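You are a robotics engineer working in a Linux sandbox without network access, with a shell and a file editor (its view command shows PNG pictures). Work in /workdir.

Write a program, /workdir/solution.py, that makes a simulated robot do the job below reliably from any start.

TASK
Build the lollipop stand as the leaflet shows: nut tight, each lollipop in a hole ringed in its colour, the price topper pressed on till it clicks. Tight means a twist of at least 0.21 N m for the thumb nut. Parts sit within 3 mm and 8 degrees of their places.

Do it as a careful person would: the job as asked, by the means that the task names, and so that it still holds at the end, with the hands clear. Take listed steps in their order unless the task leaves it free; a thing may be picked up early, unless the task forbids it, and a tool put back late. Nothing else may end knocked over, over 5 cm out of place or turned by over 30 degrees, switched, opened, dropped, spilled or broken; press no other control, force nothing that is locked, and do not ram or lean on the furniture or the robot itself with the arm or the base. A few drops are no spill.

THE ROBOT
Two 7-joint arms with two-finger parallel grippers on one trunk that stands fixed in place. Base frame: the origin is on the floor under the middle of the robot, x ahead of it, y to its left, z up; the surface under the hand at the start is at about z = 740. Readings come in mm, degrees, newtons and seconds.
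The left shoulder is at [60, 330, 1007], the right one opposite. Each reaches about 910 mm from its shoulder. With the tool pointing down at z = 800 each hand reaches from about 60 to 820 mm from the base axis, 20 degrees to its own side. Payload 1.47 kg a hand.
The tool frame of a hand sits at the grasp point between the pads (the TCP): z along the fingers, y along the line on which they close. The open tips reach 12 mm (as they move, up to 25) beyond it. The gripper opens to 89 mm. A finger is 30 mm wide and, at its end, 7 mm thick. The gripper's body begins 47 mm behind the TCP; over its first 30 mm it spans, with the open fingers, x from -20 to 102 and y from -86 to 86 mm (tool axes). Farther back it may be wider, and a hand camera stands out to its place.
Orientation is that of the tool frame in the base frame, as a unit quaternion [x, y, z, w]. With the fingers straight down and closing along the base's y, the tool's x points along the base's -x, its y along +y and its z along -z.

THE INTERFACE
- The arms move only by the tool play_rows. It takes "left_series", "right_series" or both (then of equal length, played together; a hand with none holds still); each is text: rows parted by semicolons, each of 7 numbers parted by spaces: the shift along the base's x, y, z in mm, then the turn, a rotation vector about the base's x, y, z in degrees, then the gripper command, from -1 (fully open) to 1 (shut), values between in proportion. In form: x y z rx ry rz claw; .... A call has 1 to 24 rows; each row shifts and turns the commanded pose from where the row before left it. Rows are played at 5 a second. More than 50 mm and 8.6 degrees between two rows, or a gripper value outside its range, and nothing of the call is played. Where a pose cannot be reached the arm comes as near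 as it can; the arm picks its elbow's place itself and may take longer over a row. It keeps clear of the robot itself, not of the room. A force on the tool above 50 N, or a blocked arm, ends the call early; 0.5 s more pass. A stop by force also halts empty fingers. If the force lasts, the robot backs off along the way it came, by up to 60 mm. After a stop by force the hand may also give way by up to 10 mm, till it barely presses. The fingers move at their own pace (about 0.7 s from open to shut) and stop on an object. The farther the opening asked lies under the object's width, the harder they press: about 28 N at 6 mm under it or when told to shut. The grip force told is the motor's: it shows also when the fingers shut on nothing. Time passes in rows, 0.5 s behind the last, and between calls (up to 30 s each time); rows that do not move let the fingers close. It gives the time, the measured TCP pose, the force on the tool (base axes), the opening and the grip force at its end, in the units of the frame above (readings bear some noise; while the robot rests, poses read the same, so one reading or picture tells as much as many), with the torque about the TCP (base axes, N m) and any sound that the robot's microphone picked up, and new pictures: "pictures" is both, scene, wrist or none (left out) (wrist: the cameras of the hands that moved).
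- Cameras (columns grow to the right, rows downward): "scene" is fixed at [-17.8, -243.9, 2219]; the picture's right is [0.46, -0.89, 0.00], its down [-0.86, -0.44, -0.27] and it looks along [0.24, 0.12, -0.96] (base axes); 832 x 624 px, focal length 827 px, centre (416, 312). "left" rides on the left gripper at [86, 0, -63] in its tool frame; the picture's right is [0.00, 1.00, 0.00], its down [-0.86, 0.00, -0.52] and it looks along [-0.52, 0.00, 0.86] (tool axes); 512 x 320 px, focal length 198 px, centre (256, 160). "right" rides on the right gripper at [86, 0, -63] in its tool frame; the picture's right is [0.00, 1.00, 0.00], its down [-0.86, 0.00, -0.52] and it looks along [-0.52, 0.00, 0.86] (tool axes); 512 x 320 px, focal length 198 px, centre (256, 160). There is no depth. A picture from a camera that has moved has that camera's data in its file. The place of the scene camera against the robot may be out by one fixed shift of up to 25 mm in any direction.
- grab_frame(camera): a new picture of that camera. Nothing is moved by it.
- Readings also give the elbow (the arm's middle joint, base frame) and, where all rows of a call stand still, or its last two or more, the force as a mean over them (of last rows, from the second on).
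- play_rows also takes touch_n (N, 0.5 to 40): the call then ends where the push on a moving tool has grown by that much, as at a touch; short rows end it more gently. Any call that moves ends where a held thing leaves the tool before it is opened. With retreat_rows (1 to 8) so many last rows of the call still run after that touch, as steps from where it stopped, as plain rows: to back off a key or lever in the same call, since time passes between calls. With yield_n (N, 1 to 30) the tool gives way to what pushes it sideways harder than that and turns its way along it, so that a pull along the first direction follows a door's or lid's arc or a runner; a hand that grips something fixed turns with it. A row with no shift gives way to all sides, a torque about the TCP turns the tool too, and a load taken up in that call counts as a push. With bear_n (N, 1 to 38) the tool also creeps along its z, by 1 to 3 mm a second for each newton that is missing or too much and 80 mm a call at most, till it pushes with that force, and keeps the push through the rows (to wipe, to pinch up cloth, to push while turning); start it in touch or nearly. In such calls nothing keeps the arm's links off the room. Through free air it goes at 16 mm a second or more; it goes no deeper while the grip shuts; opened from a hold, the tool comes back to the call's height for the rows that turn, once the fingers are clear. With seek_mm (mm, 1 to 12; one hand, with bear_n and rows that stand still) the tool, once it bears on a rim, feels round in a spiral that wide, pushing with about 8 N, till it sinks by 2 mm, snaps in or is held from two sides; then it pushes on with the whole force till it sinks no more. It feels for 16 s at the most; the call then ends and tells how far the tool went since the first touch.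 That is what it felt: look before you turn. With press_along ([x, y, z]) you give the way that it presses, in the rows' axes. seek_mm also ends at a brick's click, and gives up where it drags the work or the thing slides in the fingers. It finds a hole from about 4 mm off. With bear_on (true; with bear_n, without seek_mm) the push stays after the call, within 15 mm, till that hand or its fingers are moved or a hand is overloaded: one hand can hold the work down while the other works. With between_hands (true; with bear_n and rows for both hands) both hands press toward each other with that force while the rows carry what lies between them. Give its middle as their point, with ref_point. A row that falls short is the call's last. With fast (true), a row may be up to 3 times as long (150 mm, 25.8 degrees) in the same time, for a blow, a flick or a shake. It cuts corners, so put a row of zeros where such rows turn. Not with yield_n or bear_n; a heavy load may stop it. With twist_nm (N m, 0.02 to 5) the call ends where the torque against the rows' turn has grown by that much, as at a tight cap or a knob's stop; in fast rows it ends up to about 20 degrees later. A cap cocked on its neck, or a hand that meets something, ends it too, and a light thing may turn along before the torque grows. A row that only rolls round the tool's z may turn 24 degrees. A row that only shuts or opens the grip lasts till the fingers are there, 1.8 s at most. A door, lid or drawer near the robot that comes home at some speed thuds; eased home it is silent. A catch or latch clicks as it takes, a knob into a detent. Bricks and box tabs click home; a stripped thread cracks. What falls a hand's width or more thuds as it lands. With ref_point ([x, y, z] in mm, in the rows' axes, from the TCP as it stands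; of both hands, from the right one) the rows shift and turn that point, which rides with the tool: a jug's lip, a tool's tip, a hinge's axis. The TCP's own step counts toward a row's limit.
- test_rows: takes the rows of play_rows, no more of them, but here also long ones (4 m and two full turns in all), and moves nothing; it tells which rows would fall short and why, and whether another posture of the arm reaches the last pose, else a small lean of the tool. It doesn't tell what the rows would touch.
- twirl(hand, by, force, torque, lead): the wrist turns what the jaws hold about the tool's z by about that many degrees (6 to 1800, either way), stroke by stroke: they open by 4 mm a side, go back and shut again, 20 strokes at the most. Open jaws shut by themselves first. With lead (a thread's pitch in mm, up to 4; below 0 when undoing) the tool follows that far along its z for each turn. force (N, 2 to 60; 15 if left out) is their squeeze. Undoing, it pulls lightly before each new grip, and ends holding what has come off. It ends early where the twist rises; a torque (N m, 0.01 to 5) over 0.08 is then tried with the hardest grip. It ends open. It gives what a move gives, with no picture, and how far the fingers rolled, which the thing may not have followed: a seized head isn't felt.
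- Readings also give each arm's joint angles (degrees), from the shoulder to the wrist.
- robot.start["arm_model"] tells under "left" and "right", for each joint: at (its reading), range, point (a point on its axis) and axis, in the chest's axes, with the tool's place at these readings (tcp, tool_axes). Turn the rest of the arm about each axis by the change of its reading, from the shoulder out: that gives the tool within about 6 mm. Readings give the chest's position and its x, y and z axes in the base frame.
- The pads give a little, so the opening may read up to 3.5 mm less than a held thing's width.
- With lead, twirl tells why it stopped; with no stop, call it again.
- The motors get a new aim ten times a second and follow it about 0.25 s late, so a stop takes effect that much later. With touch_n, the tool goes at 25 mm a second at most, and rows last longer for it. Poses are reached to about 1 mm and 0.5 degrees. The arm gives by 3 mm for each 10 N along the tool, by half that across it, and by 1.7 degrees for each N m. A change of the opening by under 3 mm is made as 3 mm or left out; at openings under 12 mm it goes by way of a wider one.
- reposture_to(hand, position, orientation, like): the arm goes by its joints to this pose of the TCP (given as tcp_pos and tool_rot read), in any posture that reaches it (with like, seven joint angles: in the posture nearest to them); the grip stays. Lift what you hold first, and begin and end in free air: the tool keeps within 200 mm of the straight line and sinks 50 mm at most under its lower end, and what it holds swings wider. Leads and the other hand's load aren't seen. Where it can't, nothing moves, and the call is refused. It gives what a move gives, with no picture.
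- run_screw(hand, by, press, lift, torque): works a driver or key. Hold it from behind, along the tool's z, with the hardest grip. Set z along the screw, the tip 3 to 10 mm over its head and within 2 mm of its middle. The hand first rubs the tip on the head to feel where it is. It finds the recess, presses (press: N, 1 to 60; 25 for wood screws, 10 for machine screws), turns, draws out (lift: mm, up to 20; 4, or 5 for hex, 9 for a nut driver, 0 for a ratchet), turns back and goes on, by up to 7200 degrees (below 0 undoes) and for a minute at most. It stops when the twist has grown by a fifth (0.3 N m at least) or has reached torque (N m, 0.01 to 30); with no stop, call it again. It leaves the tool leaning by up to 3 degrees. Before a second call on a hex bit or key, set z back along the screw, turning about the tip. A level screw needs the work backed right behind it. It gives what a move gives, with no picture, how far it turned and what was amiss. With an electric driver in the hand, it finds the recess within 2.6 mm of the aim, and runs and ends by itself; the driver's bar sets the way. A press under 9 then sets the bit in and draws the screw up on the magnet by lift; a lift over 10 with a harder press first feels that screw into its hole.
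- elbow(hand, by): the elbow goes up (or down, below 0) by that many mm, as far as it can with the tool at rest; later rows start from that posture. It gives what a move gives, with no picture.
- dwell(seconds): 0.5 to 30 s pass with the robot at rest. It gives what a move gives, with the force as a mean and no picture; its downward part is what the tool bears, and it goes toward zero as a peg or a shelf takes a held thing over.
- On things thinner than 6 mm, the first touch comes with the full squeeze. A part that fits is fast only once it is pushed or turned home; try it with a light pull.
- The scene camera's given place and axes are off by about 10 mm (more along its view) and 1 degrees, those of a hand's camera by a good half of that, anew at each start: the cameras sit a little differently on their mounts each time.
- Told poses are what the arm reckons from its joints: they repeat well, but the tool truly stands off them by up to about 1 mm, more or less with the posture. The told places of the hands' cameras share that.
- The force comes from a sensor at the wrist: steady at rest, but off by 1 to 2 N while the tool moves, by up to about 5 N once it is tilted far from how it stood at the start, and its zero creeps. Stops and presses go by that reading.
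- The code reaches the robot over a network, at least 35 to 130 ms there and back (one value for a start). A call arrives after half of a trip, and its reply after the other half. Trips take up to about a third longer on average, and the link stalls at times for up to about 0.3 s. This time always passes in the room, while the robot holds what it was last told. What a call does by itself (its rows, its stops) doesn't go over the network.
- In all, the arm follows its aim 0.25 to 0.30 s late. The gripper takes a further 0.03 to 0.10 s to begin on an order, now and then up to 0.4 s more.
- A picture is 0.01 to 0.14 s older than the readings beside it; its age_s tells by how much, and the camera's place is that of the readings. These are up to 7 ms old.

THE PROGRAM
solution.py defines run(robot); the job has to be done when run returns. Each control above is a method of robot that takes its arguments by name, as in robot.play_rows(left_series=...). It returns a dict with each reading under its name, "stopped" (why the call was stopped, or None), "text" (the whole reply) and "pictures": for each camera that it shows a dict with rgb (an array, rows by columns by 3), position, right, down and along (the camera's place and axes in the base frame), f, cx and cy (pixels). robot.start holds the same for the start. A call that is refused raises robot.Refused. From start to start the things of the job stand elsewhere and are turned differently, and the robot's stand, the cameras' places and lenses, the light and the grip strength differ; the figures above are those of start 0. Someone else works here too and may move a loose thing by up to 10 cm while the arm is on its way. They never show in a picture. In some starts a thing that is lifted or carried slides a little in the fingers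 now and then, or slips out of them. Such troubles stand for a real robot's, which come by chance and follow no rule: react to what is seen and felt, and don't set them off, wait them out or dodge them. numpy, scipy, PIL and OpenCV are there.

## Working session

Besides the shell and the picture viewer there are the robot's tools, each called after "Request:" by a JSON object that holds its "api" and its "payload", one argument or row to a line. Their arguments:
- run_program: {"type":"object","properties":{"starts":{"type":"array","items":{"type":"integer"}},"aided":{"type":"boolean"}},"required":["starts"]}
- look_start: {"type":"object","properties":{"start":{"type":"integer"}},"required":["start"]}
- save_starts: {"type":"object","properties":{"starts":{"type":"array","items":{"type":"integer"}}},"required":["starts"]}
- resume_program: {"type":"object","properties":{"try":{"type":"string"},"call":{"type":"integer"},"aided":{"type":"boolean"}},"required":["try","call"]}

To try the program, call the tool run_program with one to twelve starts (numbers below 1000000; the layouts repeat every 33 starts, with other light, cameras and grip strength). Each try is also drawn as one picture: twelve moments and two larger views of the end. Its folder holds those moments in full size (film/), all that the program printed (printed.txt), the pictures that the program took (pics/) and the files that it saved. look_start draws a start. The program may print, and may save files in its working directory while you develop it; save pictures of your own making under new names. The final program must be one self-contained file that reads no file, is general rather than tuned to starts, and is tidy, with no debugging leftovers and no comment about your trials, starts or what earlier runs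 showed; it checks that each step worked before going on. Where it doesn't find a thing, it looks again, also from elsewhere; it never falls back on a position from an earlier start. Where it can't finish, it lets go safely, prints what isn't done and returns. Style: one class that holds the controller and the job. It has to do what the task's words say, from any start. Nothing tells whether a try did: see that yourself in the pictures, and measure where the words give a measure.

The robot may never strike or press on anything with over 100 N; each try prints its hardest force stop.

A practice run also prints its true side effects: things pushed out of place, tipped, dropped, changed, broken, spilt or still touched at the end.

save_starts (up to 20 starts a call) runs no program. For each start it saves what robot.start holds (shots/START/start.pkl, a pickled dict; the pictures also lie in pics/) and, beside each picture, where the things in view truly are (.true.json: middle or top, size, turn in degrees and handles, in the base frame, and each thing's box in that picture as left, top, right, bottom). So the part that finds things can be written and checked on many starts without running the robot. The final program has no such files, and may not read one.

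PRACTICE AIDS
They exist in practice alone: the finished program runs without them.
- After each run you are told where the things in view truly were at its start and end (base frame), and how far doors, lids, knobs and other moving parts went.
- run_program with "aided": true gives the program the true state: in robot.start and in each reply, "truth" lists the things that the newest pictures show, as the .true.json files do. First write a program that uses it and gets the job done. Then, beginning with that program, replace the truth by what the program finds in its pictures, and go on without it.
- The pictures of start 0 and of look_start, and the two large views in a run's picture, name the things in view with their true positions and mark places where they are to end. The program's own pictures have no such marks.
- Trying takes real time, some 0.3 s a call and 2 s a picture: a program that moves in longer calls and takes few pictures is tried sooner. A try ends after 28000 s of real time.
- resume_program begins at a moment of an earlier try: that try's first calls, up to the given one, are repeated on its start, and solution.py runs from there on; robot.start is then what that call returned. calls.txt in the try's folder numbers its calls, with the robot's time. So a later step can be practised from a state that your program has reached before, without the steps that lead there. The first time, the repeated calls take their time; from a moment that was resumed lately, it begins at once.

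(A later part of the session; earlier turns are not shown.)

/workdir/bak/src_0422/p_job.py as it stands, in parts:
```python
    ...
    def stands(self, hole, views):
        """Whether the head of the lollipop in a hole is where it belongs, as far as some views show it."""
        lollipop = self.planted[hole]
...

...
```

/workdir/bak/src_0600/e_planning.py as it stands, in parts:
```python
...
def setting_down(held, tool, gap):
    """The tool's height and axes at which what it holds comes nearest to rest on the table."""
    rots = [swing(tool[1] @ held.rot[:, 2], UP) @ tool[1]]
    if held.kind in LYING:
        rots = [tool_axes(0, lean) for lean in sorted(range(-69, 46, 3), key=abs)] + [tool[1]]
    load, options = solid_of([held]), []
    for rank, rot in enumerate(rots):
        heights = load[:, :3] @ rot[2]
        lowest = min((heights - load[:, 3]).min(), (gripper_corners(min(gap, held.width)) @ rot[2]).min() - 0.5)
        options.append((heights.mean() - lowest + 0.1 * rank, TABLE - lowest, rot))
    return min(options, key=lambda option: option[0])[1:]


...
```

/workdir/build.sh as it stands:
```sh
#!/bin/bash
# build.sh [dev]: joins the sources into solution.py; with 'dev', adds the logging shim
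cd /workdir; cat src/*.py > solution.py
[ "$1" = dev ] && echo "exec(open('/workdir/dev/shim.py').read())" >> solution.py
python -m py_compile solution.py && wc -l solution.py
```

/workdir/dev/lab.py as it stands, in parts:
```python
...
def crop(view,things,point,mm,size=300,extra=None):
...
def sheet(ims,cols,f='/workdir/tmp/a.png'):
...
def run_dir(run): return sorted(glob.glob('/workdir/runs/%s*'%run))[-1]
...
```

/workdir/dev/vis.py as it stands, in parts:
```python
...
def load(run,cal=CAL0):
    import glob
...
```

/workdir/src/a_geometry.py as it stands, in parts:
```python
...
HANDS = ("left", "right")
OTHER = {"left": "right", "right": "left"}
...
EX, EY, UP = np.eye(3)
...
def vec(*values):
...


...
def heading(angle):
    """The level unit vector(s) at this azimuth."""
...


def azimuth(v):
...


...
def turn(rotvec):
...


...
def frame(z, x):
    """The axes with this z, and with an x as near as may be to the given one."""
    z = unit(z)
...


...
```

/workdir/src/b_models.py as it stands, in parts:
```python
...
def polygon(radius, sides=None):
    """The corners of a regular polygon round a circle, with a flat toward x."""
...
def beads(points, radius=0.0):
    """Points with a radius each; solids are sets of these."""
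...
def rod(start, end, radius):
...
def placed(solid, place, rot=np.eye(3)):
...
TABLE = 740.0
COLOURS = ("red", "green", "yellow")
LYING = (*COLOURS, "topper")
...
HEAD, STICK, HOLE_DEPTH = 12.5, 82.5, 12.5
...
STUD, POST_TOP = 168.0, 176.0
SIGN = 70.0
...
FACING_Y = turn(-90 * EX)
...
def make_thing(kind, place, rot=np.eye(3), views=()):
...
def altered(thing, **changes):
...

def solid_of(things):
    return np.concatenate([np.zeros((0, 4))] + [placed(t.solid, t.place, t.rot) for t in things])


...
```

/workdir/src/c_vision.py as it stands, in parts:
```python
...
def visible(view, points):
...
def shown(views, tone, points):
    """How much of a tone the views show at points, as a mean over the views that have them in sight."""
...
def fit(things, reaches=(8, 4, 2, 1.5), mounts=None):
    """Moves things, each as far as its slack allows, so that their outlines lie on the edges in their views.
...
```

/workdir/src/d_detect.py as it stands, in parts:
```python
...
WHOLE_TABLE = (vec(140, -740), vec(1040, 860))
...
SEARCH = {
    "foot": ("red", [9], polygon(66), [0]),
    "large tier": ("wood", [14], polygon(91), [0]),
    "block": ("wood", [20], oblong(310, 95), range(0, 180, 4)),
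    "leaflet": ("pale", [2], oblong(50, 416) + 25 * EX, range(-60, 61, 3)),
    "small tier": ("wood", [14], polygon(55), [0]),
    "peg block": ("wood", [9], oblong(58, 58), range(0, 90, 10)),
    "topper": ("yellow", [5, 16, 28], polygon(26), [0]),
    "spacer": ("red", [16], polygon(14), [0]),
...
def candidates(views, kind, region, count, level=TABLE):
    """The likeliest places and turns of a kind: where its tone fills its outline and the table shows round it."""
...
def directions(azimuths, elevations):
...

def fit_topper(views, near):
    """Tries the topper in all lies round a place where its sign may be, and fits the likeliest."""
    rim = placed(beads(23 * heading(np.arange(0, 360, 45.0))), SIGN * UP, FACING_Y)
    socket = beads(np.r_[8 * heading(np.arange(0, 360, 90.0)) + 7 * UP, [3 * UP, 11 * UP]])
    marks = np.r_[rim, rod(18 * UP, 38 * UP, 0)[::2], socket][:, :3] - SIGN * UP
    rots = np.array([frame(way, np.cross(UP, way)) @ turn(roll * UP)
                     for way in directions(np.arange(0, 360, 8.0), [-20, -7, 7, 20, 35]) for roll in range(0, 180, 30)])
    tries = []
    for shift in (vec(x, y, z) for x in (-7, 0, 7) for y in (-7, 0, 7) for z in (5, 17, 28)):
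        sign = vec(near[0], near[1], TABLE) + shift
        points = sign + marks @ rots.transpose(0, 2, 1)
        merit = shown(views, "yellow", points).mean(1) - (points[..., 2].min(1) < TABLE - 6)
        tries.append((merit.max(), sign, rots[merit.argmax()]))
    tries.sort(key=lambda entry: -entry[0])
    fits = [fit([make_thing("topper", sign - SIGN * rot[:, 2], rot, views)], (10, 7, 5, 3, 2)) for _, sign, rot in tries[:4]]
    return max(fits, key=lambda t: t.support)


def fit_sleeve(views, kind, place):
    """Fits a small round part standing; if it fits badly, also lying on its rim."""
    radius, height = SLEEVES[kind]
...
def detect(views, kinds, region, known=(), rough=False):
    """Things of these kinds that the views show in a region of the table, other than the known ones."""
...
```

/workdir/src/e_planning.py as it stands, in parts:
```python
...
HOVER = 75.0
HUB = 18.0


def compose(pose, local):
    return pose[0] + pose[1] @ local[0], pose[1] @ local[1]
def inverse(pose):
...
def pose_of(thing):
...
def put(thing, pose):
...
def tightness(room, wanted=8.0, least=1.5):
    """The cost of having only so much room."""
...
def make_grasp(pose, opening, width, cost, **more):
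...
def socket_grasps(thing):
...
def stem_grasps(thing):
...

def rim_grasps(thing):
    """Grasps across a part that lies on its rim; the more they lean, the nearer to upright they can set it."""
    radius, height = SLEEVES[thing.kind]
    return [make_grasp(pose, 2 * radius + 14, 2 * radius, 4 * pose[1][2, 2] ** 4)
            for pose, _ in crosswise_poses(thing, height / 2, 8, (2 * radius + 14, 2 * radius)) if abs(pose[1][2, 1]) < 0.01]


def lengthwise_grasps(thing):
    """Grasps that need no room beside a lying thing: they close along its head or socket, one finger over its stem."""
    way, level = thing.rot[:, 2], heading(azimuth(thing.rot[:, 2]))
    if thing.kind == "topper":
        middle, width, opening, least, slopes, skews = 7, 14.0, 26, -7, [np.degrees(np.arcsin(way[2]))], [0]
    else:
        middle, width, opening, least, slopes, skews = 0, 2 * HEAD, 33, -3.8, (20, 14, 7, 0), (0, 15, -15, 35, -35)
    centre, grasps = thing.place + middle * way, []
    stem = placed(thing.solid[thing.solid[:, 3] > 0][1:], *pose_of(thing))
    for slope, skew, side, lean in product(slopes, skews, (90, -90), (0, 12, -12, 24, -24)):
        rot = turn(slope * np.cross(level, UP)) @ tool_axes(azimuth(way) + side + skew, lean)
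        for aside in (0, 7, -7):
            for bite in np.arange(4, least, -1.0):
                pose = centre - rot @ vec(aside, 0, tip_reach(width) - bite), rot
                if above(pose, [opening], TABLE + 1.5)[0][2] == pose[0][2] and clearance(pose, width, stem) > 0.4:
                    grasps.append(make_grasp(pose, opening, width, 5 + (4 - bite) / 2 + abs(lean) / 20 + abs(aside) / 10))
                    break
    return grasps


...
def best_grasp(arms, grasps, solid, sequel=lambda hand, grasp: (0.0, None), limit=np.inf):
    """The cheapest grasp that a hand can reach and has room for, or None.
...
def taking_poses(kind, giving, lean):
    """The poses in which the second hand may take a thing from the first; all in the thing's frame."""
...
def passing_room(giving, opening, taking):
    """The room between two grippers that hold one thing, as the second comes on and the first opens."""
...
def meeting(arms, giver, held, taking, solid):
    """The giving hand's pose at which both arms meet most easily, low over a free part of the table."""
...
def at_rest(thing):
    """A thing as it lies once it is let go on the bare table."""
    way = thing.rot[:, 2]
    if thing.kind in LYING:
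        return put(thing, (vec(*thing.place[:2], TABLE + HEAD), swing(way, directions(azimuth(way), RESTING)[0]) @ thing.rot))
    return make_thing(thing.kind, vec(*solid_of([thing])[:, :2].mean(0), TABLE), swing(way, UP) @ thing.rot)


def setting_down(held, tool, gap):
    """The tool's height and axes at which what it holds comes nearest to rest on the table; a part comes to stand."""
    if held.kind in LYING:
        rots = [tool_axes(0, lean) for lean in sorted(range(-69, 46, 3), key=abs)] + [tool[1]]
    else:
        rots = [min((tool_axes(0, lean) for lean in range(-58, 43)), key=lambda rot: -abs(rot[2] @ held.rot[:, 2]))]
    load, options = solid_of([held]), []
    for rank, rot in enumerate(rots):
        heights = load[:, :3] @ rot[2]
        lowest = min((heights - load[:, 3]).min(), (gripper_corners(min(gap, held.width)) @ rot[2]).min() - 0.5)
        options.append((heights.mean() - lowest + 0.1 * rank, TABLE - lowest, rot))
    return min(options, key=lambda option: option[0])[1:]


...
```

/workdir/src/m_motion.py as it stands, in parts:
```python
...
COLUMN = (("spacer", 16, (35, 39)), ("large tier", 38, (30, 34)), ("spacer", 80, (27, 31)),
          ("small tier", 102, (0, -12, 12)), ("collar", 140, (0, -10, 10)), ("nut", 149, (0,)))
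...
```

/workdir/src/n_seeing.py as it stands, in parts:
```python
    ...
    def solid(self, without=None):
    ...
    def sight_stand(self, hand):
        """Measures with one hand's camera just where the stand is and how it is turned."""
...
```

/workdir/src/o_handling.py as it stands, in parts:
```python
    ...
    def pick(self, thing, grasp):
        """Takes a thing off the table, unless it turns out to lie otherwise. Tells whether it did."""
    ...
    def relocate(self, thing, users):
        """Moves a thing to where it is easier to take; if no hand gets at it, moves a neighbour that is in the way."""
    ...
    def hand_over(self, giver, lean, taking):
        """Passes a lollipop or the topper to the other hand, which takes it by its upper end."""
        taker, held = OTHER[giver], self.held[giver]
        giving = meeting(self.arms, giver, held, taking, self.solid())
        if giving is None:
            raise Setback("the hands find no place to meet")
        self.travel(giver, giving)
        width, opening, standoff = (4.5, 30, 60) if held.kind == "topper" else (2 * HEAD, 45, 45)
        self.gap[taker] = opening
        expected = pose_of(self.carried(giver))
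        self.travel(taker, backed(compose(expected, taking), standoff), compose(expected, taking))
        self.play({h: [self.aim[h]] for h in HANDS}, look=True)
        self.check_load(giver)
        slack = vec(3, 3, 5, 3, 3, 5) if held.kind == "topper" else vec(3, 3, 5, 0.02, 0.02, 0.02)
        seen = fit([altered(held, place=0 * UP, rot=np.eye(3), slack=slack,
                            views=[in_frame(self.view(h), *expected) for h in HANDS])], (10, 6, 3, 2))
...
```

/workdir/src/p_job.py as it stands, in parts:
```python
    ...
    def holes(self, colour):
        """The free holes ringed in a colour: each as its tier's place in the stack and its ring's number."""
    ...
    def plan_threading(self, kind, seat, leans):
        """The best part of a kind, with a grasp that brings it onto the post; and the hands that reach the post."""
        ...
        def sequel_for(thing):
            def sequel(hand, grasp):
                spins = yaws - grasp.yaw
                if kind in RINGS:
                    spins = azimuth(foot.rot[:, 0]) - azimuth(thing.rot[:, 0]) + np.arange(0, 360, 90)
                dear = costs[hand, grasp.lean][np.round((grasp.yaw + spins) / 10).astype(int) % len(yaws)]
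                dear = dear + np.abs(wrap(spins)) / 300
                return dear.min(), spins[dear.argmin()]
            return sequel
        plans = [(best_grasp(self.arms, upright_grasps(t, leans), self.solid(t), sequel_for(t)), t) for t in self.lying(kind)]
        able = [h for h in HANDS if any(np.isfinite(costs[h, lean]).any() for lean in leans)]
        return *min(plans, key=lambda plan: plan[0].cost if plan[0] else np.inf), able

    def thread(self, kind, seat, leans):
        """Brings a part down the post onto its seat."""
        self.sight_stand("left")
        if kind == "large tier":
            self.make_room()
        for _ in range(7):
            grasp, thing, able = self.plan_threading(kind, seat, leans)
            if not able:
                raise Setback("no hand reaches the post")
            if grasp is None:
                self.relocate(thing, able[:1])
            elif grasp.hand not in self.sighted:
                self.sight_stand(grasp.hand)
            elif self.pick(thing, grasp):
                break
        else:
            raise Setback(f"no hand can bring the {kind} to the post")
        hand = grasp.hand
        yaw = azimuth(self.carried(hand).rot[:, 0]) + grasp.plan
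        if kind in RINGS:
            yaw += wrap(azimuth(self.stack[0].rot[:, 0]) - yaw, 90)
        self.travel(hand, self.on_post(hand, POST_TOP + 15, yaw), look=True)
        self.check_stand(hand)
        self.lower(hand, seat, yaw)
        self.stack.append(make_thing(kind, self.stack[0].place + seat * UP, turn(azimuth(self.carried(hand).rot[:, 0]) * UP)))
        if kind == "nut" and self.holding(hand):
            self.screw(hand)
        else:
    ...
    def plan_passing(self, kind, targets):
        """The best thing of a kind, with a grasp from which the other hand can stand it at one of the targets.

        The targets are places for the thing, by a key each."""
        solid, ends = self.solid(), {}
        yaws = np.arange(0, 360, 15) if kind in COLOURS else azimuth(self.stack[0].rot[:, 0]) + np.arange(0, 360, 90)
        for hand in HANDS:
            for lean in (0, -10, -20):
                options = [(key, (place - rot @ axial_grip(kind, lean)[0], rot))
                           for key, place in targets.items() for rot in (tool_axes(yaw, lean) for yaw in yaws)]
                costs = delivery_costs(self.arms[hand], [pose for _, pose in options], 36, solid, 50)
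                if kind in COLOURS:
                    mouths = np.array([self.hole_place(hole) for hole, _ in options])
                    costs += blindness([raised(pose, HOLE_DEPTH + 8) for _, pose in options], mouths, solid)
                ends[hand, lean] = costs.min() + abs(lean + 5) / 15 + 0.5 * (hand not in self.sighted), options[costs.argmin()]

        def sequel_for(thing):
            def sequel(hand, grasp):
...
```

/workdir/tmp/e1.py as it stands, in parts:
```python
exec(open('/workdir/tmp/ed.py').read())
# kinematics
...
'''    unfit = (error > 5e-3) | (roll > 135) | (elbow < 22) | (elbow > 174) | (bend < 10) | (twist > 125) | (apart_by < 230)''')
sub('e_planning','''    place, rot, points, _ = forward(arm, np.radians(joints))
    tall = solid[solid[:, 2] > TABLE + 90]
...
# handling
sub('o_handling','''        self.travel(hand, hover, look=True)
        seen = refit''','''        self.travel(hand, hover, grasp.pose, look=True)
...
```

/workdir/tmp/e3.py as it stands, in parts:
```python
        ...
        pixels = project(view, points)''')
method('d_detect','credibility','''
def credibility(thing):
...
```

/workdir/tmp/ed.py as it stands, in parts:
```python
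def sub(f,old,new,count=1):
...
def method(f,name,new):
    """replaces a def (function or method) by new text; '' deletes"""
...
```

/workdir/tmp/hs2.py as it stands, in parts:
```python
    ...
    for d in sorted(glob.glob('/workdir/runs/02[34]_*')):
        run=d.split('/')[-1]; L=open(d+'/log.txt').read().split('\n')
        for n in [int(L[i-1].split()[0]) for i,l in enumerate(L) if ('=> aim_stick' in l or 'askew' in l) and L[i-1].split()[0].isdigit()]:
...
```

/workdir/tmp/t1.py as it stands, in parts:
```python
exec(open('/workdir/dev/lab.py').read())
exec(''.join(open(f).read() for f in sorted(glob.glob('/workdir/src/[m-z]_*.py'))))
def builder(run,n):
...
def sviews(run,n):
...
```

```bash
cd /workdir; cat > tmp/e2.py <<'E'
exec(open('/workdir/tmp/ed.py').read())
sub('b_models','''def solid_of(things):''','''def on_socket(thing):
    return thing.kind == "topper" and thing.rot[2, 2] > 0.9


def solid_of(things):''')
sub('d_detect','"topper": ("yellow", [5, 16, 28], polygon(26), [0]),','"topper": ("yellow", [5, 16, 28, SIGN], polygon(26), [0]),')
method('d_detect','fit_topper','''def fit_topper(views, near):
    """Tries the topper, lying and standing, round a place where its sign may be, and fits the likeliest."""
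    rim = placed(beads(23 * heading(np.arange(0, 360, 45.0))), SIGN * UP, FACING_Y)
    socket = beads(np.r_[8 * heading(np.arange(0, 360, 90.0)) + 7 * UP, [3 * UP, 11 * UP]])
    marks = np.r_[rim, rod(18 * UP, 38 * UP, 0)[::2], socket][:, :3] - SIGN * UP
    lying = np.array([frame(way, np.cross(UP, way)) @ turn(roll * UP)
                      for way in directions(np.arange(0, 360, 8.0), [-20, -7, 7, 20, 35]) for roll in range(0, 180, 30)])
    standing = turn(np.arange(0, 180, 10.0)[:, None] * UP)
    options = [(vec(x, y, z), lying) for x, y, z in product((-7, 0, 7), (-7, 0, 7), (5, 17, 28))]
    options += [(vec(x, y, SIGN), standing) for x, y in product(range(-24, 25, 6), repeat=2)]
    tries = []
    for shift, rots in options:
        sign = vec(near[0], near[1], TABLE) + shift
        points = sign + marks @ rots.transpose(0, 2, 1)
        merit = shown(views, "yellow", points).mean(1) - (points[..., 2].min(1) < TABLE - 6)
        tries.append((merit.max(), sign, rots[merit.argmax()]))
    tries.sort(key=lambda entry: -entry[0])
    fits = [fit([make_thing("topper", sign - SIGN * rot[:, 2], rot, views)], (10, 7, 5, 3, 2)) for _, sign, rot in tries[:4]]
    return max(fits, key=lambda t: t.support)
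''')
E
python tmp/e2.py; cat > tmp/x.py <<'E'
exec(open('/workdir/tmp/t1.py').read())
V=sviews('028_start60',1)
print(len(V))
t0=time.time()
print(candidates(V,'topper',WHOLE_TABLE,4))
T=detect(V,[k for k in SEARCH],WHOLE_TABLE); print(time.time()-t0)
for t in T: print(t.kind,t.place,t.rot[:,2],round(azimuth(t.rot[:,0])),round(t.support,2))
t=[t for t in T if t.kind=='topper'][0]
sheet([crop(v,[t],t.place+50*UP,90) for v in V if visible(v,t.place[None]+50*UP)[0]],4)
E
python tmp/x.py
```

```text
12
[(array([807.5, 795. , 810. ]), 0.0), (array([ 607.5, -187.5,  810. ]), 0.0), (array([845. , 837.5, 745. ]), 0.0), (array([855., 790., 810.]), 0.0)]
10.604771375656128
foot [569.18 111.3  739.99] [0. 0. 1.] 0 0.94
large tier [498.75 327.47 740.02] [ 0. -0.  1.] 71 0.91
block [ 504.67 -287.13  740.  ] [0. 0. 1.] 3 0.75
leaflet [768.01 107.3  740.  ] [ 0. -0.  1.] 6 0.55
small tier [339.64 580.59 740.  ] [-0. -0.  1.] 28 0.8
peg block [ 529.85 -129.8   740.  ] [-0.  0.  1.] -1 0.78
topper [ 609.13 -187.52  737.37] [ 0.01 -0.01  1.  ] 34 0.61
spacer [572.02 485.66 740.  ] [-0. -0.  1.] 0 1.0
spacer [679.24 413.77 740.  ] [-0. -0.  1.] 0 0.95
nut [ 295.57 -208.1   740.  ] [ 0. -0.  1.] 0 0.69
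collar [425.62 103.11 739.99] [-0.  0.  1.] 0 0.76
red [502.27 -10.45 752.49] [ 0.99  0.1  -0.13] 6 0.72
red [ 327.87 -216.86  752.5 ] [ 0.96 -0.26 -0.13] -15 0.68
red [ 372.13 -366.49  752.5 ] [-0.91  0.39 -0.13] 157 0.73
red [ 698.06 -107.69  752.5 ] [-0.3   0.95 -0.13] 108 0.59
green [ 599.57 -393.68  752.5 ] [ 0.68  0.73 -0.13] 47 0.68
green [ 296.93 -345.24  752.5 ] [-0.93  0.18 -0.31] 169 0.68
green [ 701.54 -171.65  752.5 ] [-0.99 -0.11 -0.13] -174 0.62
green [603.68 -46.98 752.5 ] [ 0.83  0.54 -0.13] 33 0.7
yellow [ 311.15 -269.65  752.5 ] [ 0.58 -0.78  0.23] 127 0.72
yellow [395.91 -60.58 752.5 ] [ 0.14 -0.98 -0.13] -82 0.68
yellow [ 553.56 -369.7   752.5 ] [-0.03 -0.99 -0.13] -92 0.72
yellow [ 652.16 -381.42  752.5 ] [ 0.91  0.4  -0.13] 24 0.64
```

View /workdir/tmp/a.png

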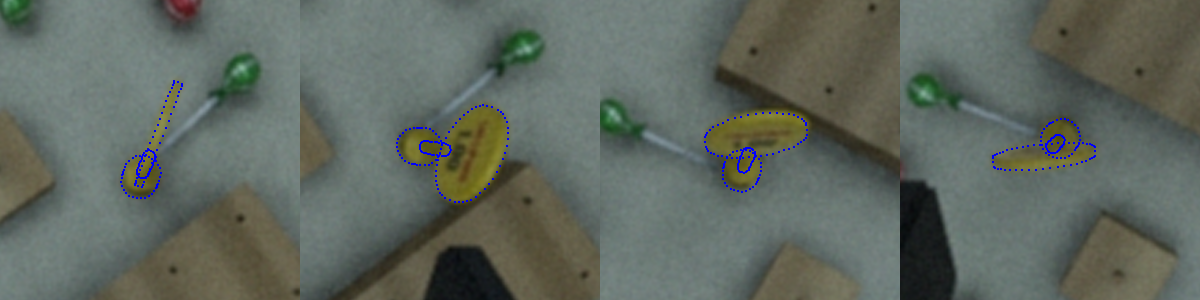

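```bash
cd /workdir; cat > tmp/e3.py <<'E'
exec(open('/workdir/tmp/ed.py').read())
sub('e_planning','''HUB = 18.0
''','''HUB = 18.0
SIGN_WIDTH = 4.5
STANDING_LEANS = (0, -10, -20)
''')
sub('e_planning','''def rim_grasps(thing):''','''def sign_grasps(thing):
    """Grasps from above on the sign of a topper that stands."""
    return [make_grasp(compose(pose_of(thing), taking), 30, SIGN_WIDTH, 0.0, lean=lean)
            for lean in STANDING_LEANS for taking in taking_poses(thing.kind, None, lean)]


def rim_grasps(thing):''')
sub('e_planning','''    if thing.kind == "topper":
        return socket_grasps(thing) + stem_grasps(thing) + lengthwise_grasps(thing)
''','''    if thing.kind == "topper":
        return sign_grasps(thing) if on_socket(thing) else socket_grasps(thing) + stem_grasps(thing) + lengthwise_grasps(thing)
''')
sub('e_planning','''    if thing.kind in LYING:
        return put(thing, (vec(*thing.place[:2], TABLE + HEAD)''','''    if thing.kind in LYING and not on_socket(thing):
        return put(thing, (vec(*thing.place[:2], TABLE + HEAD)''')
sub('e_planning','''    """The tool's height and axes at which what it holds comes nearest to rest on the table; a part comes to stand."""
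    if held.kind in LYING:
''','''    """The tool's height and axes at which what it holds comes nearest to rest on the table.

    A part comes to stand, and so does the topper if it is held by its sign."""
    if held.kind in LYING and held.width != SIGN_WIDTH:
''')
sub('o_handling','(4.5, 30, 60) if held.kind','(SIGN_WIDTH, 30, 60) if held.kind')
sub('p_job','''        """The best thing of a kind, with a grasp from which the other hand can stand it at one of the targets.

        The targets are places for the thing, by a key each."""''','''        """The best thing of a kind, with a grasp from which it can be stood at one of the targets.

        The targets are places for the thing, by a key each. A thing that lies has to pass to the other hand."""''')
sub('p_job','''            for lean in (0, -10, -20):
                options''','''            for lean in STANDING_LEANS:
                options''')
sub('p_job','''            def sequel(hand, grasp):
                giving, best = compose(inverse(pose_of(thing)), grasp.pose), (np.inf, None)
                for lean in (0, -10, -20):
                    cost, (key, pose) = ends[OTHER[hand], lean]
                    for taking in taking_poses(kind, giving, lean) if cost < best[0] else ():
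                        total = cost + tightness(passing_room(giving, grasp.width + 22, taking), 15, 5)
                        best = min(best, (total, (lean, taking, key, pose)), key=lambda entry: entry[0])
                return best
            return sequel
        best = None, self.lying(kind)[0]
        for thing in self.lying(kind):
            grasp = best_grasp(self.arms, (socket_grasps if kind == "topper" else stick_grasps)(thing), self.solid(thing),
                               sequel_for(thing), best[0].cost if best[0] else np.inf)
''','''            def sequel(hand, grasp):
                if on_socket(thing):
                    cost, (key, pose) = ends[hand, grasp.lean]
                    return cost, (hand, grasp.lean, None, key, pose)
                giving, best = compose(inverse(pose_of(thing)), grasp.pose), (np.inf, None)
                for lean in STANDING_LEANS:
                    cost, (key, pose) = ends[OTHER[hand], lean]
                    for taking in taking_poses(kind, giving, lean) if cost < best[0] else ():
                        total = cost + tightness(passing_room(giving, grasp.width + 22, taking), 15, 5)
                        best = min(best, (total, (OTHER[hand], lean, taking, key, pose)), key=lambda entry: entry[0])
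                return best
            return sequel
        best = None, self.lying(kind)[0]
        for thing in self.lying(kind):
            grasps = stick_grasps if kind in COLOURS else sign_grasps if on_socket(thing) else socket_grasps
            grasp = best_grasp(self.arms, grasps(thing), self.solid(thing), sequel_for(thing), best[0].cost if best[0] else np.inf)
''')
sub('p_job','''            if grasp is None:
                self.relocate(thing, HANDS)
            elif OTHER[grasp.hand] not in self.sighted:
                self.sight_stand(OTHER[grasp.hand])
            elif self.pick(thing, grasp):
                lean, taking, key, pose = grasp.plan
                self.hand_over(grasp.hand, lean, taking)
                return OTHER[grasp.hand], key, pose
''','''            if grasp is None:
                self.relocate(thing, HANDS)
                continue
            hand, lean, taking, key, pose = grasp.plan
            if hand not in self.sighted:
                self.sight_stand(hand)
            elif self.pick(thing, grasp):
                if hand != grasp.hand:
                    self.hand_over(grasp.hand, lean, taking)
                return hand, key, pose
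''')
E
python tmp/e3.py; ./build.sh dev; cat tmp/t2.py; grep -n "held.width\|\.width" src/o_handling.py src/p_job.py src/e_planning.py | head -30
```

```text
2185 solution.py
exec(open('/workdir/tmp/t1.py').read())
for run,n in (('025_start53',247),('025_start53',362),('025_start50',643),('025_start52',96),('025_start49',567)):
    V=sviews(run,n)
    for off in (vec(0,0,0),vec(70,-60,0)):
        B=builder(run,n); p=B.stack[0].place.copy()
        for t in B.stack: t.place=t.place+off
        y0=[azimuth(t.rot[:,0]) for t in B.gauges()]
        B.find_stand(V,WHOLE_TABLE)
        if len(B.stack)>6: B.count_planted(V)
        print(run,n,len(V),B.stack[0].place-p,np.array([azimuth(t.rot[:,0]) for t in B.gauges()])-y0,len(B.planted))
    t0=time.time(); L=detect(V,[k for k in SEARCH if k!='foot'],WHOLE_TABLE,B.built())
    print('  ',time.time()-t0,[(t.kind,t.place.round(0).tolist(),round(t.support,2),tipped(t)) for t in L if t.kind in ('red','spacer','nut','collar')])
src/o_handling.py:5:        return self.opening(hand) > self.held[hand].width - 3
src/o_handling.py:45:        if descent_room(pose, grasp.opening, grasp.width, self.solid(thing)) < 0.1:
src/o_handling.py:51:        if not self.pinch(hand, grasp.width):
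src/o_handling.py:54:        self.take(hand, seen, grasp.width)
src/o_handling.py:85:        gap = min(held.width + 18, 50)
src/o_handling.py:136:        self.release(giver, held.width + 22)
src/p_job.py:177:        if self.shift(grasp.hand, -25 * UP, step=5, touch_n=4) or not self.pinch(grasp.hand, grasp.width):
src/p_job.py:209:                        total = cost + tightness(passing_room(giving, grasp.width + 22, taking), 15, 5)
src/e_planning.py:228:            cost += later + tightness(descent_room(grasp.pose, grasp.opening, grasp.width, solid))
src/e_planning.py:311:    if held.kind in LYING and held.width != SIGN_WIDTH:
src/e_planning.py:318:        lowest = min((heights - load[:, 3]).min(), (gripper_corners(min(gap, held.width)) @ rot[2]).min() - 0.5)
```

```bash
cd /workdir; cat > tmp/t5.py <<'E'
import sys,re,os
os.environ['OPENBLAS_NUM_THREADS']='1'
src=sys.argv[1]
exec(open('/workdir/tmp/t1.py').read().replace("exec(open('/workdir/dev/lab.py').read())","exec(open('/workdir/dev/lab.py').read().replace('/workdir/src/',src+'/'))").replace("'/workdir/src/[m-z]_*.py'","src+'/[m-z]_*.py'"))
cv2.setNumThreads(1)
runs={}
for f in sorted(glob.glob('/workdir/runs/0*/log.txt')):
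    t=open(f).read()
    if t.startswith('# survey @0') and t.count('# plant')>=12: runs[int(f.split('start')[1].split('/')[0])%33]=f.split('/')[3]
out={}
for k,run in sorted(runs.items()):
    for what,kind,n in re.findall(r'\n# (plant|crown|thread) ?([a-z]*(?: tier)?).*@(\d+)',open(run_dir(run)+'/log.txt').read()):
        if what=='thread' and kind not in('nut','collar'): continue
        try: B=builder(run,int(n))
        except Exception as e: continue
        B.sighted=set(HANDS); t0=time.time()
        try:
            if what=='plant': g,t=B.plan_passing(kind,{h:B.standing(h).place for h in B.holes(kind)})
            elif what=='crown': g,t=B.plan_passing('topper',{'stud':B.stack[0].place+STUD*UP})
            else: g,t,_=B.plan_threading(*[c for c in COLUMN if c[0]==kind][0])
        except Exception as e: print(run,n,repr(e)); continue
        m=None
        if g is not None and what!='thread':
            held=altered(put(t,compose(inverse(g.pose),pose_of(t))),width=g.width); taking=g.plan[-3]
            if taking is not None:
                p=meeting(B.arms,g.hand,held,taking,B.solid(t)); m=None if p is None else compose(p,pose_of(held))[0].round().tolist()
        out[run,int(n)]=(what,kind,None if g is None else (g.hand,round(g.cost,1)),m,time.time()-t0)
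pickle.dump(out,open(sys.argv[2],'wb'))
E
(python tmp/t5.py /workdir/bak/src_2130 tmp/old.pkl > tmp/old.txt 2>&1 &) ; timeout 570 python tmp/t5.py /workdir/src tmp/new.pkl > tmp/new.txt 2>&1; cat tmp/old.txt tmp/new.txt | head; ls -la tmp/*.pkl
```

```text
-rw-r--r-- 1 agent agent 74817061 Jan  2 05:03 tmp/hsdata.pkl
-rw-r--r-- 1 agent agent     4127 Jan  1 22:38 tmp/world33.pkl
-rw-r--r-- 1 agent agent     4127 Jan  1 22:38 tmp/world34.pkl
-rw-r--r-- 1 agent agent     4127 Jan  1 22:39 tmp/world35.pkl
-rw-r--r-- 1 agent agent     4127 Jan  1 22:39 tmp/world36.pkl
-rw-r--r-- 1 agent agent     4127 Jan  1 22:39 tmp/world37.pkl
-rw-r--r-- 1 agent agent     4127 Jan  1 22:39 tmp/world38.pkl
-rw-r--r-- 1 agent agent     4127 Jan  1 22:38 tmp/world39.pkl
-rw-r--r-- 1 agent agent     3962 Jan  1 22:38 tmp/world40.pkl
-rw-r--r-- 1 agent agent     4127 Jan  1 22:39 tmp/world41.pkl
-rw-r--r-- 1 agent agent     4127 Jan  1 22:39 tmp/world42.pkl
-rw-r--r-- 1 agent agent     4127 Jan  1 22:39 tmp/world43.pkl
```

```bash
cd /workdir; sleep 200; ls tmp/old.pkl; pgrep -f t5.py; nohup python tmp/t5.py /workdir/src tmp/new.pkl > tmp/new.txt 2>&1 &
sleep 1; echo started
```

```text
tmp/old.pkl
started
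```

```bash
cd /workdir; for i in $(seq 57); do pgrep -f t5.py >/dev/null || break; sleep 10; done; ls tmp/new.pkl
```

```text
ls: cannot access 'tmp/new.pkl': No such file or directory
```

```bash
cd /workdir; for i in $(seq 57); do pgrep -f t5.py >/dev/null || break; sleep 10; done; cat tmp/new.txt; cat > tmp/x.py <<'E'
import pickle,numpy as np
a,b=(pickle.load(open(f'/workdir/tmp/{n}.pkl','rb')) for n in ('old','new'))
print(len(a),len(b),'none old',sum(v[2] is None for v in a.values()),'new',sum(v[2] is None for v in b.values()), 'time',np.mean([v[4] for v in a.values()]),np.mean([v[4] for v in b.values()]))
for k in a:
    x,y=a[k],b[k]
    if (x[2] is None)!=(y[2] is None) or (x[2] and (y[2][1]>x[2][1]+2.5)) or (x[3] is None)!=(y[3] is None): print(k,x[:4],y[2:4])
for d in (a,b): print(np.unique([v[3][2] for v in d.values() if v[3]],return_counts=True),np.unique([v[3][0] for v in d.values() if v[3]],return_counts=True))
E
python tmp/x.py
```

```text
028_start62 669 Setback('no yellow is to be seen')
028_start62 692 Setback('no yellow is to be seen')
028_start62 716 Setback('no yellow is to be seen')
028_start62 740 Setback('no yellow is to be seen')
028_start62 765 Setback('no yellow is to be seen')
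028_start62 789 Setback('no yellow is to be seen')
028_start62 813 Setback('no yellow is to be seen')
028_start62 838 Setback('no yellow is to be seen')
428 428 none old 53 new 54 time 1.5844857792988 1.5841162282729817
('025_start47', 127) ('thread', 'nut', ('left', 0.0), None) (None, None)
('025_start49', 329) ('plant', 'green', ('left', 0.3), [460.0, -150.0, 910.0]) (('right', 5.1), [460.0, -150.0, 910.0])
('028_start51', 116) ('thread', 'nut', ('left', 0.0), None) (('left', 5.4), None)
('028_start64', 226) ('plant', 'red', ('left', 1.7), [460.0, -100.0, 860.0]) (('left', 5.5), [460.0, -150.0, 860.0])
('028_start64', 335) ('plant', 'red', ('left', 1.3), [400.0, 0.0, 860.0]) (('left', 5.5), [460.0, -150.0, 860.0])
(array([ 860.,  910.,  970., 1040.]), array([210,  95,  14,   4])) (array([340., 400., 460., 520.]), array([  1,  53, 259,  10]))
(array([ 860.,  910.,  970., 1040.]), array([156, 145,  16,   6])) (array([340., 400., 460., 520.]), array([  1,  57, 248,  17]))
```

```bash
cd /workdir && ls && wc -l src/*.py && cat build.sh && ls runs | tail -20 && ls dev
```

```text
__pycache__
bak
build.sh
dev
lg
pics
runs
shots
solution.py
src
start0
tmp
   161 src/a_geometry.py
   199 src/b_models.py
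   208 src/c_vision.py
   257 src/d_detect.py
   365 src/e_planning.py
   244 src/m_motion.py
   151 src/n_seeing.py
   139 src/o_handling.py
   460 src/p_job.py
  2184 total
#!/bin/bash
# build.sh [dev]: joins the sources into solution.py; with 'dev', adds the logging shim
cd /workdir; cat src/*.py > solution.py
[ "$1" = dev ] && echo "exec(open('/workdir/dev/shim.py').read())" >> solution.py
python -m py_compile solution.py && wc -l solution.py
025_start52
025_start53
025_start54
026_start52
027_start55
027_start56
028_start40
028_start51
028_start55
028_start57
028_start58
028_start59
028_start60
028_start61
028_start62
028_start63
028_start64
028_start65
029_start62
030_start62
__pycache__
base.py
exp.py
kin.py
lab.py
old_motion.py
plan.py
resume.txt
shim.py
vis.py
```

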